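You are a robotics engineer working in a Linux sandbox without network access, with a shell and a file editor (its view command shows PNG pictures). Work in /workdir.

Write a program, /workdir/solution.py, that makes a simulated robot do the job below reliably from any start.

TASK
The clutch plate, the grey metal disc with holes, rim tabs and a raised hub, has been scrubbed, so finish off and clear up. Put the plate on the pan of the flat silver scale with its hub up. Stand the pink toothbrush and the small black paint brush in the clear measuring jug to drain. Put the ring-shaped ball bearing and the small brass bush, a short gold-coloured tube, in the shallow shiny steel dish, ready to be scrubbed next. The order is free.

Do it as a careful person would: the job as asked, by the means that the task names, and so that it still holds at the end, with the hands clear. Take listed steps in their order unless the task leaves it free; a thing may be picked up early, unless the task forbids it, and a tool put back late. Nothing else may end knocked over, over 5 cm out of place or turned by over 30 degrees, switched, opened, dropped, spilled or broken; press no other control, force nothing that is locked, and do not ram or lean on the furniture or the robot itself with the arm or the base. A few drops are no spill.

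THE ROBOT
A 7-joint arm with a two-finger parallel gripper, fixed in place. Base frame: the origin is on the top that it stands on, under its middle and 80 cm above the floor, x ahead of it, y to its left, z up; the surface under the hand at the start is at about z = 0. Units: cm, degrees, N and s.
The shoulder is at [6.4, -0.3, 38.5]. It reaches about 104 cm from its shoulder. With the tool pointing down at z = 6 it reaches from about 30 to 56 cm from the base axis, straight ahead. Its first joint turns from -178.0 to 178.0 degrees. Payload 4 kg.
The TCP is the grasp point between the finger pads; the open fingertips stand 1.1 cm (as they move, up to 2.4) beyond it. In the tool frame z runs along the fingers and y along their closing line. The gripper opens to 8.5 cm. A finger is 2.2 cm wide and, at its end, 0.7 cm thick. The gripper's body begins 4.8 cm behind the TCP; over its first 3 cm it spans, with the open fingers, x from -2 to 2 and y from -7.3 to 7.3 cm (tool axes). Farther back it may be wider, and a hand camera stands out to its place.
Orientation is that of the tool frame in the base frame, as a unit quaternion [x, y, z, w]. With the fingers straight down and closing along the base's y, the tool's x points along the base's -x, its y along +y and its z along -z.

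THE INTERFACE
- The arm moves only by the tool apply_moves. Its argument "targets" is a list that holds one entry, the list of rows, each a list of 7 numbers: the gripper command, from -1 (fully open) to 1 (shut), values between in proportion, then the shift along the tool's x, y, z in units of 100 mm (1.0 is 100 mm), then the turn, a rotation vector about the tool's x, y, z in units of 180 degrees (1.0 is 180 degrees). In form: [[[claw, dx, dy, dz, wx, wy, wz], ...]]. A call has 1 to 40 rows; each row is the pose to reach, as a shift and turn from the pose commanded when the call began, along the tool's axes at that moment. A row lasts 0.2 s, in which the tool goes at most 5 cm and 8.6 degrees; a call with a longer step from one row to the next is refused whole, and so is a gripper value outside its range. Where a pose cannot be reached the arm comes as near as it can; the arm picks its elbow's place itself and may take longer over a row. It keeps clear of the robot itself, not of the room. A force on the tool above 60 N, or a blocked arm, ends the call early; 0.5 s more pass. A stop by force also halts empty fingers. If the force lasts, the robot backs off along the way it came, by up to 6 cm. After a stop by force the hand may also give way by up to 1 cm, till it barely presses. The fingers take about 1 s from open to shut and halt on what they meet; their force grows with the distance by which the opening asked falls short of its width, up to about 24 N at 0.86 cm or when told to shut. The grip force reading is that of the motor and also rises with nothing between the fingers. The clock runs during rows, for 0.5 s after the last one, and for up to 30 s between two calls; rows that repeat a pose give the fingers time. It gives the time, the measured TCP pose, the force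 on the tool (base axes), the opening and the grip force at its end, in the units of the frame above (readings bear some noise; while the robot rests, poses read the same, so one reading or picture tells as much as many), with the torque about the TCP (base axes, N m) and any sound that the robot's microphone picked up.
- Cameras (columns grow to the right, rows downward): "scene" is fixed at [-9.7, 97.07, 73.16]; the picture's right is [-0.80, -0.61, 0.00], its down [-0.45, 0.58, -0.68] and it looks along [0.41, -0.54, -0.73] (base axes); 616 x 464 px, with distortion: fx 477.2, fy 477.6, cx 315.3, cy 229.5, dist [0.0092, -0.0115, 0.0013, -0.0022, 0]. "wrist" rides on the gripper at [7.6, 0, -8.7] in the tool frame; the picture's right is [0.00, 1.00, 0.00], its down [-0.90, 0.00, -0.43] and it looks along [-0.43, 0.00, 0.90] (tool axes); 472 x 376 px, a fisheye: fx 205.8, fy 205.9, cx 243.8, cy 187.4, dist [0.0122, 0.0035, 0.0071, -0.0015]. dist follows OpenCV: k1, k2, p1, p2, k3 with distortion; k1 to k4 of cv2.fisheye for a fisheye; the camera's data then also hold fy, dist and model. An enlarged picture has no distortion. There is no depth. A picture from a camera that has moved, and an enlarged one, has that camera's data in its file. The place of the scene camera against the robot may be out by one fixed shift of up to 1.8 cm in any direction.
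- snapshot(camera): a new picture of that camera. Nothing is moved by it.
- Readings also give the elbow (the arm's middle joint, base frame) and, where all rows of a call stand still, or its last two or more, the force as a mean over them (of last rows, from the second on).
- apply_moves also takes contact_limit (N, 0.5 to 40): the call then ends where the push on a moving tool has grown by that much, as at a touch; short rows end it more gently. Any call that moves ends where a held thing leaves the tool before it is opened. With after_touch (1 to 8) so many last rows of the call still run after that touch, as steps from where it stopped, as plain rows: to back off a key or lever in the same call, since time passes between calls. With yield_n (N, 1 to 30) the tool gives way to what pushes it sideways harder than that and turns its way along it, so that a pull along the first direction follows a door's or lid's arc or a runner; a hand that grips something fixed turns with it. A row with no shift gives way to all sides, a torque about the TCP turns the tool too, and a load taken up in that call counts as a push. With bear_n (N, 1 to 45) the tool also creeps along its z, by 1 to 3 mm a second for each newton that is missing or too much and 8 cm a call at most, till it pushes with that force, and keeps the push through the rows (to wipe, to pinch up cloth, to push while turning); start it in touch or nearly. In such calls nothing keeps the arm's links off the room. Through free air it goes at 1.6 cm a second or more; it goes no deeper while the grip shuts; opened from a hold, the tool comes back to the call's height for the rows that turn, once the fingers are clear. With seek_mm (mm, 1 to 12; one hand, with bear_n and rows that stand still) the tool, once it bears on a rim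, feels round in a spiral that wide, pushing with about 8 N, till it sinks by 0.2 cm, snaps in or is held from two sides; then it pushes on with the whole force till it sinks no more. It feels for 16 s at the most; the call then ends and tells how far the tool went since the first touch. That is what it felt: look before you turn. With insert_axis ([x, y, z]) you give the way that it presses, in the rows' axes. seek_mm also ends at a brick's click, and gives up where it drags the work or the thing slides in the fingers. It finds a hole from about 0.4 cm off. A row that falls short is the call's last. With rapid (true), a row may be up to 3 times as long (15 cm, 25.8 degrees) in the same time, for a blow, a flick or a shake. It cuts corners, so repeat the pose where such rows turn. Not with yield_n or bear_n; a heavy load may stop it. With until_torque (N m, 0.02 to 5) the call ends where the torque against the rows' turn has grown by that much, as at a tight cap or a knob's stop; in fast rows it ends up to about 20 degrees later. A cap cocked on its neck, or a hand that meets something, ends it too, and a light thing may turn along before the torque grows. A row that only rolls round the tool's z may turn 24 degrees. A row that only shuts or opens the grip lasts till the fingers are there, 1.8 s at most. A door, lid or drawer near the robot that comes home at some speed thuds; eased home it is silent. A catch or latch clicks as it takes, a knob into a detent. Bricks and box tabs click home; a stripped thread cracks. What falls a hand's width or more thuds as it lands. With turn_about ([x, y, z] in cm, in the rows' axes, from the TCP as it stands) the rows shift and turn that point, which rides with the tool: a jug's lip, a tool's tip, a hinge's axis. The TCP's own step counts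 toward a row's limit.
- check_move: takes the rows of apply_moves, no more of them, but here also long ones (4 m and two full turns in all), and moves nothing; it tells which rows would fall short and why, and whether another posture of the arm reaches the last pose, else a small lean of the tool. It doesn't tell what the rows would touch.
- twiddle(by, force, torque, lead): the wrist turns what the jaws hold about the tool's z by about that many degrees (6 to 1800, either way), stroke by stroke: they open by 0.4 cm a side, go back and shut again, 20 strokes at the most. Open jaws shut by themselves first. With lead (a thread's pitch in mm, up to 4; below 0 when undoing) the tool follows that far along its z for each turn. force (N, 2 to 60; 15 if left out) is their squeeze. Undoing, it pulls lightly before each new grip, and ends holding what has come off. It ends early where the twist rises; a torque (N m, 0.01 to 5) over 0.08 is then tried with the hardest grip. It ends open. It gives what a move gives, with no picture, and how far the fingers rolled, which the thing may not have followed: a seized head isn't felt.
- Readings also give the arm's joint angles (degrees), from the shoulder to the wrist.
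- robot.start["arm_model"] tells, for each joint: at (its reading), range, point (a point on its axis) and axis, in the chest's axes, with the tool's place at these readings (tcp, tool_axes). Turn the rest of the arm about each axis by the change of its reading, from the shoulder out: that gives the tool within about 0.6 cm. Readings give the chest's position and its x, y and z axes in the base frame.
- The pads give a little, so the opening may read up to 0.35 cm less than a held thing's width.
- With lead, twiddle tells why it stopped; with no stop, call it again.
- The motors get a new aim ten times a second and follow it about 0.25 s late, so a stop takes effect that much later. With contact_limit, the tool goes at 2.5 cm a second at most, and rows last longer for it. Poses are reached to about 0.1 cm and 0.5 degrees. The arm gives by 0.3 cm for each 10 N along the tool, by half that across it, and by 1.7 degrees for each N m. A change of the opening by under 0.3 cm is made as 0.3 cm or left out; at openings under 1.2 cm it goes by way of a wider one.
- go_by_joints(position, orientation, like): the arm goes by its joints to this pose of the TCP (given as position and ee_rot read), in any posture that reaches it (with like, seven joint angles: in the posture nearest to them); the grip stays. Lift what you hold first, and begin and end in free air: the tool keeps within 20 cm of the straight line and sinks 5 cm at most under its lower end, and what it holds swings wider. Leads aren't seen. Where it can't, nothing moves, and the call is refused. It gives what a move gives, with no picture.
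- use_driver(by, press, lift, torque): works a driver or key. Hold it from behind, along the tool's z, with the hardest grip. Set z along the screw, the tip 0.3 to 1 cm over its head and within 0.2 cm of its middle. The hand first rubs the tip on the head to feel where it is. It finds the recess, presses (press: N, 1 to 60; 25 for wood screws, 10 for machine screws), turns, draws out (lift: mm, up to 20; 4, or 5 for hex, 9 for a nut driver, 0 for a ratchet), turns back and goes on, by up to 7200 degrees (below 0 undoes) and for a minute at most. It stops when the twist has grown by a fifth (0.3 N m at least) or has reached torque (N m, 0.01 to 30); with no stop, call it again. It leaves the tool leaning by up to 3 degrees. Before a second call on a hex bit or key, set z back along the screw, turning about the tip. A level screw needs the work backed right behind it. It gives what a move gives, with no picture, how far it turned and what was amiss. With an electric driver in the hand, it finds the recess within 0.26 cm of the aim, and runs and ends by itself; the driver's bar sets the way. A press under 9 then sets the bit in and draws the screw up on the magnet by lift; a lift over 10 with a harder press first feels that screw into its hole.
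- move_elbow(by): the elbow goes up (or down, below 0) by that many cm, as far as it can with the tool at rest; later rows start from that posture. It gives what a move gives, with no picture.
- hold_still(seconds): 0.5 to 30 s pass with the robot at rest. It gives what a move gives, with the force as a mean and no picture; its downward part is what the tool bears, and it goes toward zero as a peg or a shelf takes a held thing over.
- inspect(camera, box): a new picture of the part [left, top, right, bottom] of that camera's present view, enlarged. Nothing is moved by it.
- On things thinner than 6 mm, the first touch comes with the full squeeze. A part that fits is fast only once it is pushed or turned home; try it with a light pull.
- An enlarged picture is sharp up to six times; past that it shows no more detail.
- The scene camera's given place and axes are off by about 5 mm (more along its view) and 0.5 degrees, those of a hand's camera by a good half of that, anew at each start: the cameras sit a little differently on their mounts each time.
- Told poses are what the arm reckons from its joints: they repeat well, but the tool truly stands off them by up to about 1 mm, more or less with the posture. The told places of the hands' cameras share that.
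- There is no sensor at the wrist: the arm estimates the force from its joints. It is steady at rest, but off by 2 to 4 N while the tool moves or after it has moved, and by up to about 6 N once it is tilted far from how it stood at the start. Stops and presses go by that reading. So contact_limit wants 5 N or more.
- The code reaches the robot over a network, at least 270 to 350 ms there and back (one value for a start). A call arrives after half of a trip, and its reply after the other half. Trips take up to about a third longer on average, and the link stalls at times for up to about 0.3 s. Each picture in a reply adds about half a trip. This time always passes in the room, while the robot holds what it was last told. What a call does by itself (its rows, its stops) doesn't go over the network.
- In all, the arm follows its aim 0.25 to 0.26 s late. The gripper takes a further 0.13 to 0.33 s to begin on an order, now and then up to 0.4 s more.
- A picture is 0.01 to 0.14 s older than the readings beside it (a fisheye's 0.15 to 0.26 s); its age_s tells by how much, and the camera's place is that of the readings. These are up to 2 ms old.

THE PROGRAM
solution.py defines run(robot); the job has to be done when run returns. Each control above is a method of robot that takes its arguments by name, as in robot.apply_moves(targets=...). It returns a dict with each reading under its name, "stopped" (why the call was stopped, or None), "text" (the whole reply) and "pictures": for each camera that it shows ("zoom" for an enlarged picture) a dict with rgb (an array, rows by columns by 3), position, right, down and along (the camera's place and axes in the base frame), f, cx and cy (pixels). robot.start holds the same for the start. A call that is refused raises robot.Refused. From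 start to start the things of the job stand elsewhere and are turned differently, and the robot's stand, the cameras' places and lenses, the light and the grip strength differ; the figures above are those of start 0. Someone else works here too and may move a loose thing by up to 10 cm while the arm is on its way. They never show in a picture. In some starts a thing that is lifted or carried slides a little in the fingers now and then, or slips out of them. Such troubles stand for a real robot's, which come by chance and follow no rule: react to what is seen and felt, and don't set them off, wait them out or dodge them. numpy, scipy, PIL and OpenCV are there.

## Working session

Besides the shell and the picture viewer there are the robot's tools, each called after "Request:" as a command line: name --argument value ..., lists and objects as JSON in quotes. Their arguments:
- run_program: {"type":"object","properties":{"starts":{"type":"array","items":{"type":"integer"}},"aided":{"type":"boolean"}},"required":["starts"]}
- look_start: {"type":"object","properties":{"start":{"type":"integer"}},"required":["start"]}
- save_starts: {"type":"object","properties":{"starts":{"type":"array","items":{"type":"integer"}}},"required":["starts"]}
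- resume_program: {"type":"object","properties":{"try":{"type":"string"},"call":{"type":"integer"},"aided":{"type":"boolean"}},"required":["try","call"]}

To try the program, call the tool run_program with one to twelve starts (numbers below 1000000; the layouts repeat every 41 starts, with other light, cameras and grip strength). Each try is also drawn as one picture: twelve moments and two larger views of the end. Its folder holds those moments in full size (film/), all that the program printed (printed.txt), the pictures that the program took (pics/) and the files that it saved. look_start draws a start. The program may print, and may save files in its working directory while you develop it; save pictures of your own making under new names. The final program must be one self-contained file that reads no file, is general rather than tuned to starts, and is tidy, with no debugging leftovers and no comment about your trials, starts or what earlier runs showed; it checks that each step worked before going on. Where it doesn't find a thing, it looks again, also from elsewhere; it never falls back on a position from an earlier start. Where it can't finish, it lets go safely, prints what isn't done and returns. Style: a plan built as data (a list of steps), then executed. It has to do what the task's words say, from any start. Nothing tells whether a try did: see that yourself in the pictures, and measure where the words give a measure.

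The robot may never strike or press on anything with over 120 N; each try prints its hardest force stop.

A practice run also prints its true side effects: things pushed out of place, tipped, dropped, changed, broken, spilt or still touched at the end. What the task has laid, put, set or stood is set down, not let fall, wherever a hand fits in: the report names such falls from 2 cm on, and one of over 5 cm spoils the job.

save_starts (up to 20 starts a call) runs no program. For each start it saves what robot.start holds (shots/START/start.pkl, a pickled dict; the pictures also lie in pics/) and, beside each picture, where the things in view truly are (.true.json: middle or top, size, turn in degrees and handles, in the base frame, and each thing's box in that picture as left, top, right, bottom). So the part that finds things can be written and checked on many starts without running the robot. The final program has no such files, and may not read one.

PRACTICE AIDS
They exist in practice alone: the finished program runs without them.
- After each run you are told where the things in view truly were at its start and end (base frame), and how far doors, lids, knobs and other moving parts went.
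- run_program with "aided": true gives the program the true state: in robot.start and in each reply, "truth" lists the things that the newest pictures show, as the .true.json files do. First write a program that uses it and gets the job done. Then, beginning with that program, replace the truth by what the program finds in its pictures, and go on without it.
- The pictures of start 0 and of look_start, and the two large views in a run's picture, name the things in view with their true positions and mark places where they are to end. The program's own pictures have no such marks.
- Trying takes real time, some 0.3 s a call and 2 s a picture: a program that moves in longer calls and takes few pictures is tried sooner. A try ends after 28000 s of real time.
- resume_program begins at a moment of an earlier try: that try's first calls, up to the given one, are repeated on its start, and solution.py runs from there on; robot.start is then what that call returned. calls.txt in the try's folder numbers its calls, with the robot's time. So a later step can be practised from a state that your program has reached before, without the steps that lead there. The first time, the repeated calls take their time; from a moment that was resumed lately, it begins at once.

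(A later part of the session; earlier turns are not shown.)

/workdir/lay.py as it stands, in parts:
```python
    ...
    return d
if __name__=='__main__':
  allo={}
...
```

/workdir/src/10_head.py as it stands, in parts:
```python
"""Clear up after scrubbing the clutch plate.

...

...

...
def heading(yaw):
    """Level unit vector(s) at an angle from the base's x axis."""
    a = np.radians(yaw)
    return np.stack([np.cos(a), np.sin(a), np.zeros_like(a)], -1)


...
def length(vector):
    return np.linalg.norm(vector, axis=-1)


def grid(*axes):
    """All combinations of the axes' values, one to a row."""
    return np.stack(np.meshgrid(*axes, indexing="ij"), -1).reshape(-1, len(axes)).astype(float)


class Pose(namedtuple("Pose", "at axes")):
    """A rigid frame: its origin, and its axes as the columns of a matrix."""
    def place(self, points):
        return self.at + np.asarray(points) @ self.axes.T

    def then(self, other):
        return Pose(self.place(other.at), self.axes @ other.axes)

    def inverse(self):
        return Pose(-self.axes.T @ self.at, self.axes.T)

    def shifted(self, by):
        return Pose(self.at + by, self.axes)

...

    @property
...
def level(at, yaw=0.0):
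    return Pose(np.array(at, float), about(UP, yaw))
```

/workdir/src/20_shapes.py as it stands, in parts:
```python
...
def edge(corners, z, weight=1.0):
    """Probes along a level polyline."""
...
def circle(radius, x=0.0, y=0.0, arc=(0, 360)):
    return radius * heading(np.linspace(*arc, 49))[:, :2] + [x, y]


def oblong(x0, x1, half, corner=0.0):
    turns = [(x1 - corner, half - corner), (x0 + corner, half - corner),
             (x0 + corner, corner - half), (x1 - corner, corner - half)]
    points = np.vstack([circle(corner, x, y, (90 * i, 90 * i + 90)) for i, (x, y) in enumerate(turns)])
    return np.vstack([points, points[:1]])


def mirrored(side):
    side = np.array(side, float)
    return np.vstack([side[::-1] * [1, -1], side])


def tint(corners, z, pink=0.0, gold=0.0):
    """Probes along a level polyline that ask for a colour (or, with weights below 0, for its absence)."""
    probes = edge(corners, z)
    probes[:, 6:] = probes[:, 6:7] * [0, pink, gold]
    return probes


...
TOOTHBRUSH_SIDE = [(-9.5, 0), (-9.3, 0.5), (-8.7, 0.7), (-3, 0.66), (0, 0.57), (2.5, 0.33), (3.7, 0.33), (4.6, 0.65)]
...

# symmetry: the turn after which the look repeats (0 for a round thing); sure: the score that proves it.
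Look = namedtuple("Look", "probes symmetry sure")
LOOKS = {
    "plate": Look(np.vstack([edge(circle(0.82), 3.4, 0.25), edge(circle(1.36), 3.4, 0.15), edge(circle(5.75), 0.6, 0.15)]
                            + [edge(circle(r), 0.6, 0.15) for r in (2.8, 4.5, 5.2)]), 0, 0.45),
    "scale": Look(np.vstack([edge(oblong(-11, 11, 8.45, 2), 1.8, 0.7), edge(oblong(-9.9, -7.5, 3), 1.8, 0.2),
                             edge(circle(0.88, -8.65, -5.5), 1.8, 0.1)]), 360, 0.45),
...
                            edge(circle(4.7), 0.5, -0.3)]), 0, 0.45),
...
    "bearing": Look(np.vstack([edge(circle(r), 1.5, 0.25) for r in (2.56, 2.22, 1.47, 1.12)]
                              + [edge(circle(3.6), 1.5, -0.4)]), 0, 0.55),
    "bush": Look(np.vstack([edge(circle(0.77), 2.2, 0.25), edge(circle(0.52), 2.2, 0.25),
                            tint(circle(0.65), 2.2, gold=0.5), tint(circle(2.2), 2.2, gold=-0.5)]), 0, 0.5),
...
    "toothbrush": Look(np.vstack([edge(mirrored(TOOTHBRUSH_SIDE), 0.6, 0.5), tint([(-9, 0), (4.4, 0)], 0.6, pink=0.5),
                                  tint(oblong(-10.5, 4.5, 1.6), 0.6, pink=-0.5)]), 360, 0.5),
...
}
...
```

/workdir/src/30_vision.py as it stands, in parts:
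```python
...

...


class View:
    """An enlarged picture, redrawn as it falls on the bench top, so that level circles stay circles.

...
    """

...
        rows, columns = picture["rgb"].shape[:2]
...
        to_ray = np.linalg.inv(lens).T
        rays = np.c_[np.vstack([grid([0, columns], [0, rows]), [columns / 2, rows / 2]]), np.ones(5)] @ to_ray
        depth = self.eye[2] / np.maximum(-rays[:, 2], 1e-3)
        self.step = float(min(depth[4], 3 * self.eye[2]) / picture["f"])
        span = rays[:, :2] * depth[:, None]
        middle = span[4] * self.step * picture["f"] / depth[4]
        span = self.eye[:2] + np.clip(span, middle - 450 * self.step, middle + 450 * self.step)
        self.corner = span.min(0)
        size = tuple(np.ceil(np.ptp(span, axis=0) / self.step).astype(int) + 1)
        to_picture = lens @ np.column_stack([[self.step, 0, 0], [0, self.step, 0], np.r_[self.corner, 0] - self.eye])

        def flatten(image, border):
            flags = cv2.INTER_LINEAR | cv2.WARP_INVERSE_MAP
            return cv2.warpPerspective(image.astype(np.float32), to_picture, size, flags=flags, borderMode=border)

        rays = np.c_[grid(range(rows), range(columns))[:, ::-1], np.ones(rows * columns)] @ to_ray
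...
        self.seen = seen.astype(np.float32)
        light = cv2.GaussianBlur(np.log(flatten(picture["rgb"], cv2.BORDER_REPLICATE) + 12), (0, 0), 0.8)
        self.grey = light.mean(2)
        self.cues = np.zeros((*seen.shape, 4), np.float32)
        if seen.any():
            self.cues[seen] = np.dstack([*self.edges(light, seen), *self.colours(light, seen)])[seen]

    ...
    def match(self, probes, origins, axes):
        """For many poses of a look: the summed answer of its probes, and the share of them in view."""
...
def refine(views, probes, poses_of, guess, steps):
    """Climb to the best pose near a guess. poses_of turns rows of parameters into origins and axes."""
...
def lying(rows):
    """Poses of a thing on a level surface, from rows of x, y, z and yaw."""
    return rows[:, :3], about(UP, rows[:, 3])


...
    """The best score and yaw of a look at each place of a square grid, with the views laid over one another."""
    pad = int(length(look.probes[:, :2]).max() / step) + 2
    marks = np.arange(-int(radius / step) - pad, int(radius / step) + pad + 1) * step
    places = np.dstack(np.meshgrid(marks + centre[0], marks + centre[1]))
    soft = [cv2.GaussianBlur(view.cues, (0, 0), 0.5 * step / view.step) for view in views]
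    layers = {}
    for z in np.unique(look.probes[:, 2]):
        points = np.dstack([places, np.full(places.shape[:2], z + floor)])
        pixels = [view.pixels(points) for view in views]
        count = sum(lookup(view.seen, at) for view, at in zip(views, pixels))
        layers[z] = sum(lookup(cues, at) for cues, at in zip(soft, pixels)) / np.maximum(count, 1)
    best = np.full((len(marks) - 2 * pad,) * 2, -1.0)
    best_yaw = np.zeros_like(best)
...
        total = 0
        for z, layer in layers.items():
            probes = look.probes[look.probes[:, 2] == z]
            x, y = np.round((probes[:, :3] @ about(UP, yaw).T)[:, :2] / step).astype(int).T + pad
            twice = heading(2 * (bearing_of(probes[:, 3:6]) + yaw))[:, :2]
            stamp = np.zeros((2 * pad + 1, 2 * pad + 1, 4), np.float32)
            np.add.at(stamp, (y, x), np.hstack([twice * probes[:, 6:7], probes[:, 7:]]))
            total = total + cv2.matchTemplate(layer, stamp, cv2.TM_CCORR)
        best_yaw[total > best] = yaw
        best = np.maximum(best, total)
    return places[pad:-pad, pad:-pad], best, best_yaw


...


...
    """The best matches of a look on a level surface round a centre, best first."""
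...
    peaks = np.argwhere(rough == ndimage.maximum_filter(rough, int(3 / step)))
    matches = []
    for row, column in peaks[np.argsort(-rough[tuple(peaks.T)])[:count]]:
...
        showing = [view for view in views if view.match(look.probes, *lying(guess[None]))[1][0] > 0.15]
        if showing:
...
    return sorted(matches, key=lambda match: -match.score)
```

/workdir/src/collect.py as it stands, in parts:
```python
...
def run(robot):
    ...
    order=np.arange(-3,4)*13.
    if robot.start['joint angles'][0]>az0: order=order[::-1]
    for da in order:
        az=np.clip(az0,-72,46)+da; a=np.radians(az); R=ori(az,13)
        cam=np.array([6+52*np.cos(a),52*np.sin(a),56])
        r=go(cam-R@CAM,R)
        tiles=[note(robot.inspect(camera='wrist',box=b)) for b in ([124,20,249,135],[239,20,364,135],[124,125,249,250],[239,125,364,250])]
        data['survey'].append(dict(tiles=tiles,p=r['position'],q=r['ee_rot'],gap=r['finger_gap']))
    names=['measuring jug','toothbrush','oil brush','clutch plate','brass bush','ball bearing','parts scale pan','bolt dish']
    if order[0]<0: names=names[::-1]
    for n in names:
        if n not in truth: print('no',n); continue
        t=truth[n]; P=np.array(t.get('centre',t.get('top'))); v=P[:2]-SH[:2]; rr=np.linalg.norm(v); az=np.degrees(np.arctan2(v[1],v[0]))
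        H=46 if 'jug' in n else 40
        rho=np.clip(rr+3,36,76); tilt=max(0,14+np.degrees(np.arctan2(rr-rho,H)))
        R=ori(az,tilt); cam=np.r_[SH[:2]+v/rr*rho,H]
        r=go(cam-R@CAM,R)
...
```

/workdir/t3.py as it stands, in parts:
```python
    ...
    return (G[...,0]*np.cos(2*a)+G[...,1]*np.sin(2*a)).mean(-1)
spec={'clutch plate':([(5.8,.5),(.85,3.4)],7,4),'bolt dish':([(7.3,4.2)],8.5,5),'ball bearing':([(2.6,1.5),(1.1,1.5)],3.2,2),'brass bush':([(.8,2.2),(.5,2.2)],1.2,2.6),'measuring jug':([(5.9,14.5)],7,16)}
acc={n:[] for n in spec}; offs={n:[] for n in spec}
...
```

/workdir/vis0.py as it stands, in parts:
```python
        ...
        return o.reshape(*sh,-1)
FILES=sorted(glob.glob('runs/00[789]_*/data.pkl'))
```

View /workdir/my/a.png

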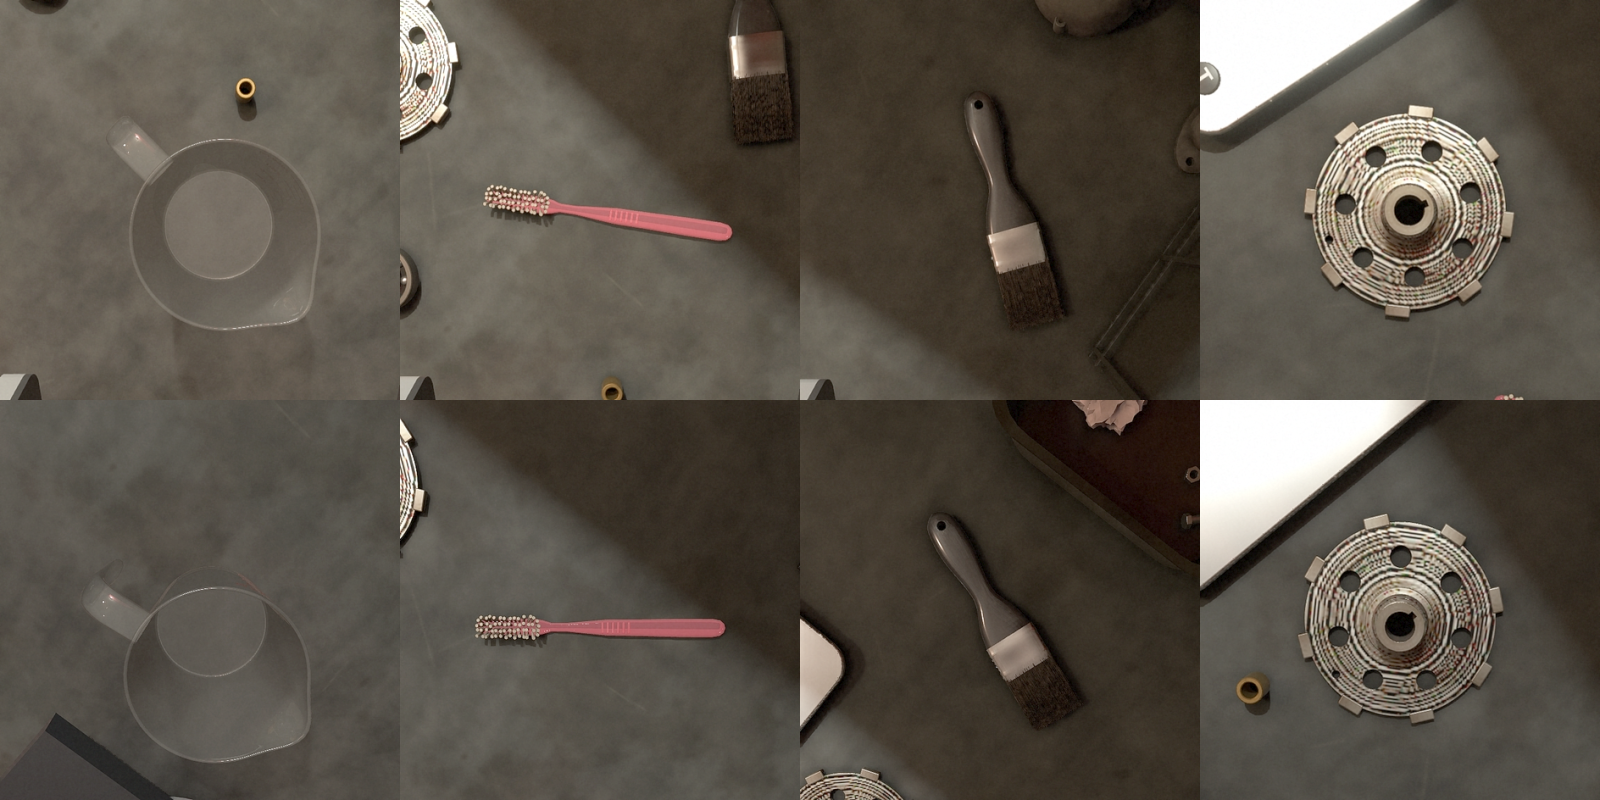

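```bash
cd /workdir && python3 - <<'E'
import re
s=open('src/20_shapes.py').read()
i=s.index('TOOTHBRUSH_SIDE =')
s=s[:i]+'''# Each brush has the end that it will stand on at -x. The jug has its handle at +x.
TOOTHBRUSH_SIDE = [(-9.5, 0), (-9.3, 0.5), (-8.7, 0.7), (-3, 0.66), (0, 0.57), (2.5, 0.33), (3.7, 0.33), (4.6, 0.65)]
PAINT_BRUSH_SIDE = [(8.8, 0), (8.7, 0.4), (8.3, 0.8), (7.3, 1.1), (6.5, 1.15), (5, 1.0), (3, 0.75), (2.2, 0.75),
                    (1.2, 1.05), (0, 1.55), (-1.35, 1.9)]
SPOUT_SIDE = [(-7.2, 0), (-7, 0.8), (-6, 2.3), (-5, 3.7), (-3.8, 4.52)]
JUG_RIM, JUG_FLOOR = 14.5, 0.4
DISH_RIM, DISH_FLOOR = 4.2, 0.3
PAN = np.array([1.8, 0.0, 1.8])

# symmetry: the turn after which the look repeats (0 for a round thing); sure: the score that proves it.
Look = namedtuple("Look", "probes symmetry sure")
LOOKS = {
    "plate": Look(np.vstack([edge(circle(0.82), 3.4, 0.25), edge(circle(1.36), 3.4, 0.15), edge(circle(5.75), 0.6, 0.15)]
                            + [edge(circle(r), 0.6, 0.15) for r in (2.8, 4.5, 5.2)]), 0, 0.45),
    "scale": Look(np.vstack([edge(oblong(-11, 11, 8.45, 2), 1.8, 0.7), edge(oblong(-9.9, -7.5, 3), 1.8, 0.2),
                             edge(circle(0.88, -8.65, -5.5), 1.8, 0.1)]), 360, 0.45),
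    "dish": Look(np.vstack([edge(circle(7.35), DISH_RIM, 0.55), edge(circle(6.05), 0.5, 0.45),
                            edge(circle(4.7), 0.5, -0.3)]), 0, 0.45),
    "jug": Look(np.vstack([edge(circle(5.9, arc=(-130, 130)), JUG_RIM, 0.4), edge(mirrored(SPOUT_SIDE), JUG_RIM, 0.2),
                           edge(circle(4.85), JUG_FLOOR, 0.3), edge(circle(3.9), JUG_FLOOR, -0.25)]
                          + [edge([(6.2, y), (9.8, y)], 12.5, 0.05) for y in (-1.05, 1.05)]), 360, 0.35),
    "bearing": Look(np.vstack([edge(circle(r), 1.5, 0.25) for r in (2.56, 2.22, 1.47, 1.12)]
                              + [edge(circle(3.6), 1.5, -0.4)]), 0, 0.55),
    "bush": Look(np.vstack([edge(circle(0.77), 2.2, 0.25), edge(circle(0.52), 2.2, 0.25),
                            tint(circle(0.65), 2.2, gold=0.5), tint(circle(2.2), 2.2, gold=-0.5)]), 0, 0.5),
    "lying bush": Look(np.vstack([edge(oblong(-1.1, 1.1, 0.8), 0.9, 0.5), tint(oblong(-0.8, 0.8, 0.35), 1.4, gold=0.5),
                                  tint(oblong(-2.2, 2.2, 1.9), 0.9, gold=-0.5)]), 180, 0.5),
    "toothbrush": Look(np.vstack([edge(mirrored(TOOTHBRUSH_SIDE), 0.6, 0.5), tint([(-9, 0), (4.4, 0)], 0.6, pink=0.5),
                                  tint(oblong(-10.5, 4.5, 1.6), 0.6, pink=-0.5)]), 360, 0.5),
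    "paint brush": Look(np.vstack([edge(mirrored(PAINT_BRUSH_SIDE), 0.7, 0.45), edge(circle(0.32, 7.9), 1.1, 0.1)]
                                  + [edge([(x, -1.8), (x, 1.8)], 1.1, 0.1) for x in (-1.35, -4.35)]
                                  + [edge([(-1.4, y), (-8.6, 1.03 * y)], 0.7, 0.08) for y in (-2, 2)]
                                  + [edge([(-5, y), (-8.4, y)], 1.1, 0.03) for y in (-1.2, 0, 1.2)]), 360, 0.4),
}
FORMS = {"bush": ("bush", "lying bush")}
'''
open('src/20_shapes.py','w').write(s)

s=open('src/10_head.py').read()
s=s.replace('UP = np.array([0.0, 0.0, 1.0])','AHEAD, SIDE, UP = np.eye(3)')
s=s.replace('''    def shifted(self, by):
        return Pose(self.at + by, self.axes)
''','''    def shifted(self, by):
        return Pose(self.at + by, self.axes)

    def raised(self, by):
        return self.shifted(by * UP)
''')
open('src/10_head.py','w').write(s)

s=open('src/30_vision.py').read()
s=s.replace('''    Its cues are the edge direction (cosine and sine of twice the angle), pink and gold.
    """

    def __init__(self, picture, hidden=None):
        self.eye = np.asarray(picture["position"], float)
        rows, columns = picture["rgb"].shape[:2]
        lens = np.array([[picture["f"], 0, picture["cx"]], [0, picture["f"], picture["cy"]], [0, 0, 1]])
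        lens = lens @ np.array([picture["right"], picture["down"], picture["along"]])
''','''    Its cues are the edge direction (cosine and sine of twice the angle), pink and gold. Blockers are
    convex clouds of points that hide what is behind them. With a frame, all is reckoned in that frame.
    """

    def __init__(self, picture, blockers, frame=level([0, 0, 0])):
        camera = frame.inverse().then(camera_of(picture))
        self.eye = camera.at
        rows, columns = picture["rgb"].shape[:2]
        lens = np.array([[picture["f"], 0, picture["cx"]], [0, picture["f"], picture["cy"]], [0, 0, 1]]) @ camera.axes.T
''')
s=s.replace('''        free = rays[:, 2] < -0.2 * length(rays)
        if hidden:
            free &= ~hidden(self.eye, rays)
        seen = cv2.erode(flatten(free.reshape(rows, columns), cv2.BORDER_CONSTANT), np.ones((5, 5))) > 0.99
''','''        free = (rays[:, 2] < -0.2 * length(rays)).reshape(rows, columns).astype(np.uint8)
        for points in blockers:
            spots = (frame.inverse().place(points) - self.eye) @ lens.T
            spots = spots[spots[:, 2] > 1]
            if len(spots):
                cv2.fillConvexPoly(free, cv2.convexHull((spots[:, :2] / spots[:, 2:]).astype(np.int32)), 0)
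        seen = cv2.erode(flatten(free, cv2.BORDER_CONSTANT), np.ones((7, 7))) > 0.99
''')
s=s.replace('''class View:''','''def camera_of(picture):
    return Pose(np.array(picture["position"], float), np.column_stack([picture[k] for k in ("right", "down", "along")]))


class View:''')
s=s.replace('def rough_scores(views, look, centre, radius, floor, step):','def rough_scores(views, look, centre, radius, floor, step, yaws):')
s=s.replace('''    for yaw in np.arange(0, max(look.symmetry, 1), min(120 / pad, 15)):
''','''    for yaw in np.arange(*yaws, min(120 / pad, 15)) if look.symmetry else [0]:
''')
i=s.index('Match = namedtuple')
s=s[:i]+'''Match = namedtuple("Match", "form pose score")


def search(views, form, centre, radius, floor=0.0, step=0.2, count=4, yaws=(0, 360)):
    """The best matches of a look on a level surface round a centre, best first."""
    look = LOOKS[form]
    places, rough, best_yaws = rough_scores(views, look, centre, radius, floor, step, yaws)
    peaks = np.argwhere(rough == ndimage.maximum_filter(rough, int(3 / step)))
    matches = []
    for row, column in peaks[np.argsort(-rough[tuple(peaks.T)])[:count]]:
        guess = np.r_[places[row, column], floor, best_yaws[row, column]]
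        showing = [view for view in views if view.match(look.probes, *lying(guess[None]))[1][0] > 0.15]
        if showing:
            value, best = max((refine(showing, look.probes, lying, guess + [0, 0, 0, flip], [step, step, 0, look.symmetry / 180])
                               for flip in np.arange(0, np.ptp(yaws) * (look.symmetry > 0) + 1, 180)[:2]), key=lambda fit: fit[0])
            matches.append(Match(form, level(best[:3], best[3]), value))
    return sorted(matches, key=lambda match: -match.score)
'''
open('src/30_vision.py','w').write(s)
E
cat > src/25_solids.py <<'E'


# ------------------------------------------------------------------- solids, as clouds of points

def block(x0, x1, y0, y1, z0, z1, spacing=0.7):
    """Points on the faces of a box."""
    low, high = np.array([x0, y0, z0]), np.array([x1, y1, z1])
    points = grid(*[np.linspace(a, b, int((b - a) / spacing) + 2) for a, b in zip(low, high)])
    return points[((points == low) | (points == high)).any(1)]


def cone(r0, z0, r1, z1, spacing=0.5):
    """Points on the surface that a line sweeps round the z axis."""
    rings = np.linspace([r0, z0], [r1, z1], int(np.hypot(r1 - r0, z1 - z0) / spacing) + 2)
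    return np.vstack([r * heading(np.linspace(0, 360, int(2 * np.pi * r / spacing) + 4)) + z * UP for r, z in rings])


SOLIDS = {
    "plate": [cone(6.15, 0, 1.7, 1, 0.8), cone(1.7, 1, 1.37, 3.4)],
    "scale": [block(-11, 11, -8.5, 8.5, 0, PAN[2])],
    "dish": [cone(6.1, DISH_FLOOR, 7.3, DISH_RIM)],
    "jug": [cone(4.8, JUG_FLOOR, 5.8, JUG_RIM), block(6, 10.2, -1.1, 1.1, 3, 13), block(-7.2, -6, -1.5, 1.5, 12, JUG_RIM)],
    "bearing": [cone(2.6, 0, 2.6, 1.5)],
    "bush": [cone(0.8, 0, 0.8, 2.2)],
    "lying bush": [block(-1.1, 1.1, -0.8, 0.8, 0, 1.6)],
    "toothbrush": [block(-9.5, 4.7, -0.7, 0.7, 0, 1), block(4.7, 9.5, -0.8, 0.8, 0, 1.5)],
    "paint brush": [block(-8.8, 0, -2.05, 2.05, 0, 1.3), block(0, 8.8, -1.15, 1.15, 0, 1.3)],
}
STAND = block(-10, 11.7, -21.3, 21.3, 0, 10.3, 1.2)
FULL_GAP = 8.5
PAD_HALF_WIDTH = 1.12


def solid(form):
    return np.vstack(SOLIDS[form])


def fingertip(gap):
    """How far the fingertips stand beyond the TCP: the fingers swing on links."""
    return np.sqrt(5.7 ** 2 - (gap / 2 - 0.51) ** 2) - 3.2


def gripper(gap):
    """The convex parts of the fingers and the palm, in the tool frame."""
    tip, inner = fingertip(gap), gap / 2
    finger = [block(-PAD_HALF_WIDTH, PAD_HALF_WIDTH, inner, inner + 0.75, tip - 1.5, tip),
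              block(-PAD_HALF_WIDTH, PAD_HALF_WIDTH, inner, inner + 1.35, tip - 3.8, tip - 1.5),
              block(-1.8, 1.8, inner - 0.2, inner + 3.2, -4.6, tip - 3.8, 1.0)]
    reach = 6.1 + 0.15 * gap
    return finger + [part * [1, -1, 1] for part in finger] + [block(-1.95, 1.95, -reach, reach, -9.5, -4.6, 1.3)]


WRIST_AND_CAMERA = np.vstack([cone(4.3, -9.7, 4.3, -25, 2), cone(6.5, -25, 6.5, -37, 2.5), block(-5.3, -3.3, -2, 2, -12.1, -8.3, 1.5),
                              block(3.7, 9.9, -1.4, 1.4, -12.7, -8.4, 1.5), block(3.7, 7.7, -4.7, 4.7, -17, -13.4, 1.8)])


def hand(gap):
    return np.vstack(gripper(gap) + [WRIST_AND_CAMERA])
E
cat > ev.py <<'E'
import pickle,glob,time,sys
for f in ['10_head','20_shapes','25_solids','30_vision']: exec(open(f'src/{f}.py').read())
FILES=sorted(glob.glob('runs/00[789]_*/data.pkl'))
TN={'plate':'clutch plate','scale':'parts scale pan','dish':'bolt dish','jug':'measuring jug','bearing':'ball bearing','bush':'brass bush','toothbrush':'toothbrush','paint brush':'oil brush'}
def true(T,n):
    t=T[TN[n]]; p=np.array(t.get('centre',t.get('top')),float); y=t['yaw']
    if n=='jug': p=p-1.5*heading(y)
    if n=='scale': y+=90; p=p-1.8*heading(y)
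    if n=='paint brush': y+=180
    p[2]=0; return p,y
def hid(s):
    tool=Pose(np.array(s['p']),Rotation.from_quat(s['q']).as_matrix())
    return [tool.place(p) for p in gripper(s['gap'])]
def rep(ms,p,y,n):
    good=[m for m in ms if length(m.pose.at[:2]-p[:2])<1.2 and (LOOKS[n].symmetry==0 or abs((m.pose.yaw-y+180)%360-180)<10)]
    bad=[m.score for m in ms if not any(m is g for g in good)]
    return (good[0].score if good else 0),max(bad+[0]),(good[0] if good else None)
if __name__=='__main__':
  names=sys.argv[2].split(',') if len(sys.argv)>2 else list(TN)
  print(' '*14,' '.join(f'{n[:11]:11s}' for n in names))
  for f in FILES:
    D=pickle.load(open(f,'rb')); T=D['truth']; t0=time.time(); line=''
    if sys.argv[1]=='s':
        vs=[View(t,hid(s)) for s in D['survey'] for t in s['tiles']]
        c=np.mean([v.eye for v in vs],0)*1.15
        for n in names:
            a,b,m=rep(search(vs,n,c,62,step=.3,count=6),*true(T,n),n); line+=f'{a:.2f}/{b:.2f}   '
    else:
        for n in names:
            s=[c for c in D['close'] if c['name']==TN[n]][0]; p,y=true(T,n)
            a,b,m=rep(search([View(s['tiles'][0],hid(s))],n,p,12),p,y,n); line+=f'{a:.2f}/{b:.2f}'
            line+=f'({length(m.pose.at-p)*10:.0f})' if m else '(-)'
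    print(f[5:16].ljust(14),line,f'{time.time()-t0:.0f}s',flush=True)
E
python3 ev.py c & python3 ev.py s jug,"paint brush" > /tmp/s.txt; wait; cat /tmp/s.txt
```

```text
               plate       scale       dish        jug         bearing     bush        toothbrush  paint brush
007_start2/    0.86/0.17(5)0.92/0.46(6)0.70/0.12(6)0.78/0.21(3)0.97/0.12(6)0.99/0.10(5)0.97/0.20(3)0.75/0.34(5) 13s
008_start11    0.80/0.32(4)0.92/0.43(3)0.59/0.10(0)0.62/0.14(3)0.96/0.17(3)0.99/0.25(4)0.95/0.77(4)0.51/0.26(2) 10s
008_start26    0.82/0.09(2)0.87/0.40(1)0.60/0.14(2)0.73/0.16(1)0.97/0.22(1)0.98/0.03(1)0.96/0.79(0)0.52/0.27(3) 10s
008_start34    0.81/0.09(2)0.93/0.44(2)0.58/0.09(5)0.66/0.18(3)0.92/0.14(2)0.98/0.03(2)0.94/0.77(3)0.54/0.24(1) 10s
008_start35    0.87/0.32(1)0.96/0.48(1)0.67/0.13(2)0.90/0.20(2)0.95/0.22(1)0.99/0.14(1)0.97/0.83(2)0.73/0.33(3) 10s
008_start9/    0.85/0.11(2)0.87/0.39(2)0.75/0.11(1)0.76/0.21(1)0.95/0.12(2)0.99/0.12(2)0.97/0.85(5)0.67/0.30(3) 10s
009_start0/    0.82/0.32(3)0.90/0.40(3)0.71/0.11(4)0.76/0.18(4)0.97/0.13(3)0.99/0.31(3)0.97/0.19(5)0.77/0.32(3) 9s
009_start22    0.83/0.07(2)0.86/0.40(2)0.66/0.10(3)0.64/0.16(3)0.94/0.11(2)0.98/0.07(2)0.96/0.16(2)0.61/0.29(1) 9s
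009_start5/    0.84/0.37(2)0.96/0.50(3)0.69/0.20(6)0.81/0.20(1)0.98/0.24(2)0.99/0.08(3)0.98/0.82(1)0.81/0.34(3) 10s
009_start6/    0.78/0.08(4)0.81/0.38(5)0.80/0.17(4)0.66/0.21(3)0.97/0.11(3)0.99/0.14(3)0.98/0.81(4)0.72/0.27(3) 12s
009_start7/    0.86/0.37(1)0.96/0.47(1)0.74/0.16(2)0.83/0.20(2)0.97/0.13(1)0.97/0.10(1)0.98/0.20(3)0.74/0.33(3) 11s
               jug         paint brush
007_start2/    0.61/0.26   0.51/0.37    35s
008_start11    0.37/0.21   0.28/0.30    29s
008_start26    0.52/0.31   0.42/0.30    30s
008_start34    0.43/0.22   0.39/0.34    29s
008_start35    0.68/0.26   0.49/0.39    27s
008_start9/    0.53/0.31   0.48/0.35    38s
009_start0/    0.51/0.28   0.57/0.39    31s
009_start22    0.42/0.27   0.54/0.32    38s
009_start5/    0.66/0.22   0.67/0.45    39s
009_start6/    0.49/0.25   0.57/0.42    35s
009_start7/    0.60/0.28   0.66/0.41    33s
```

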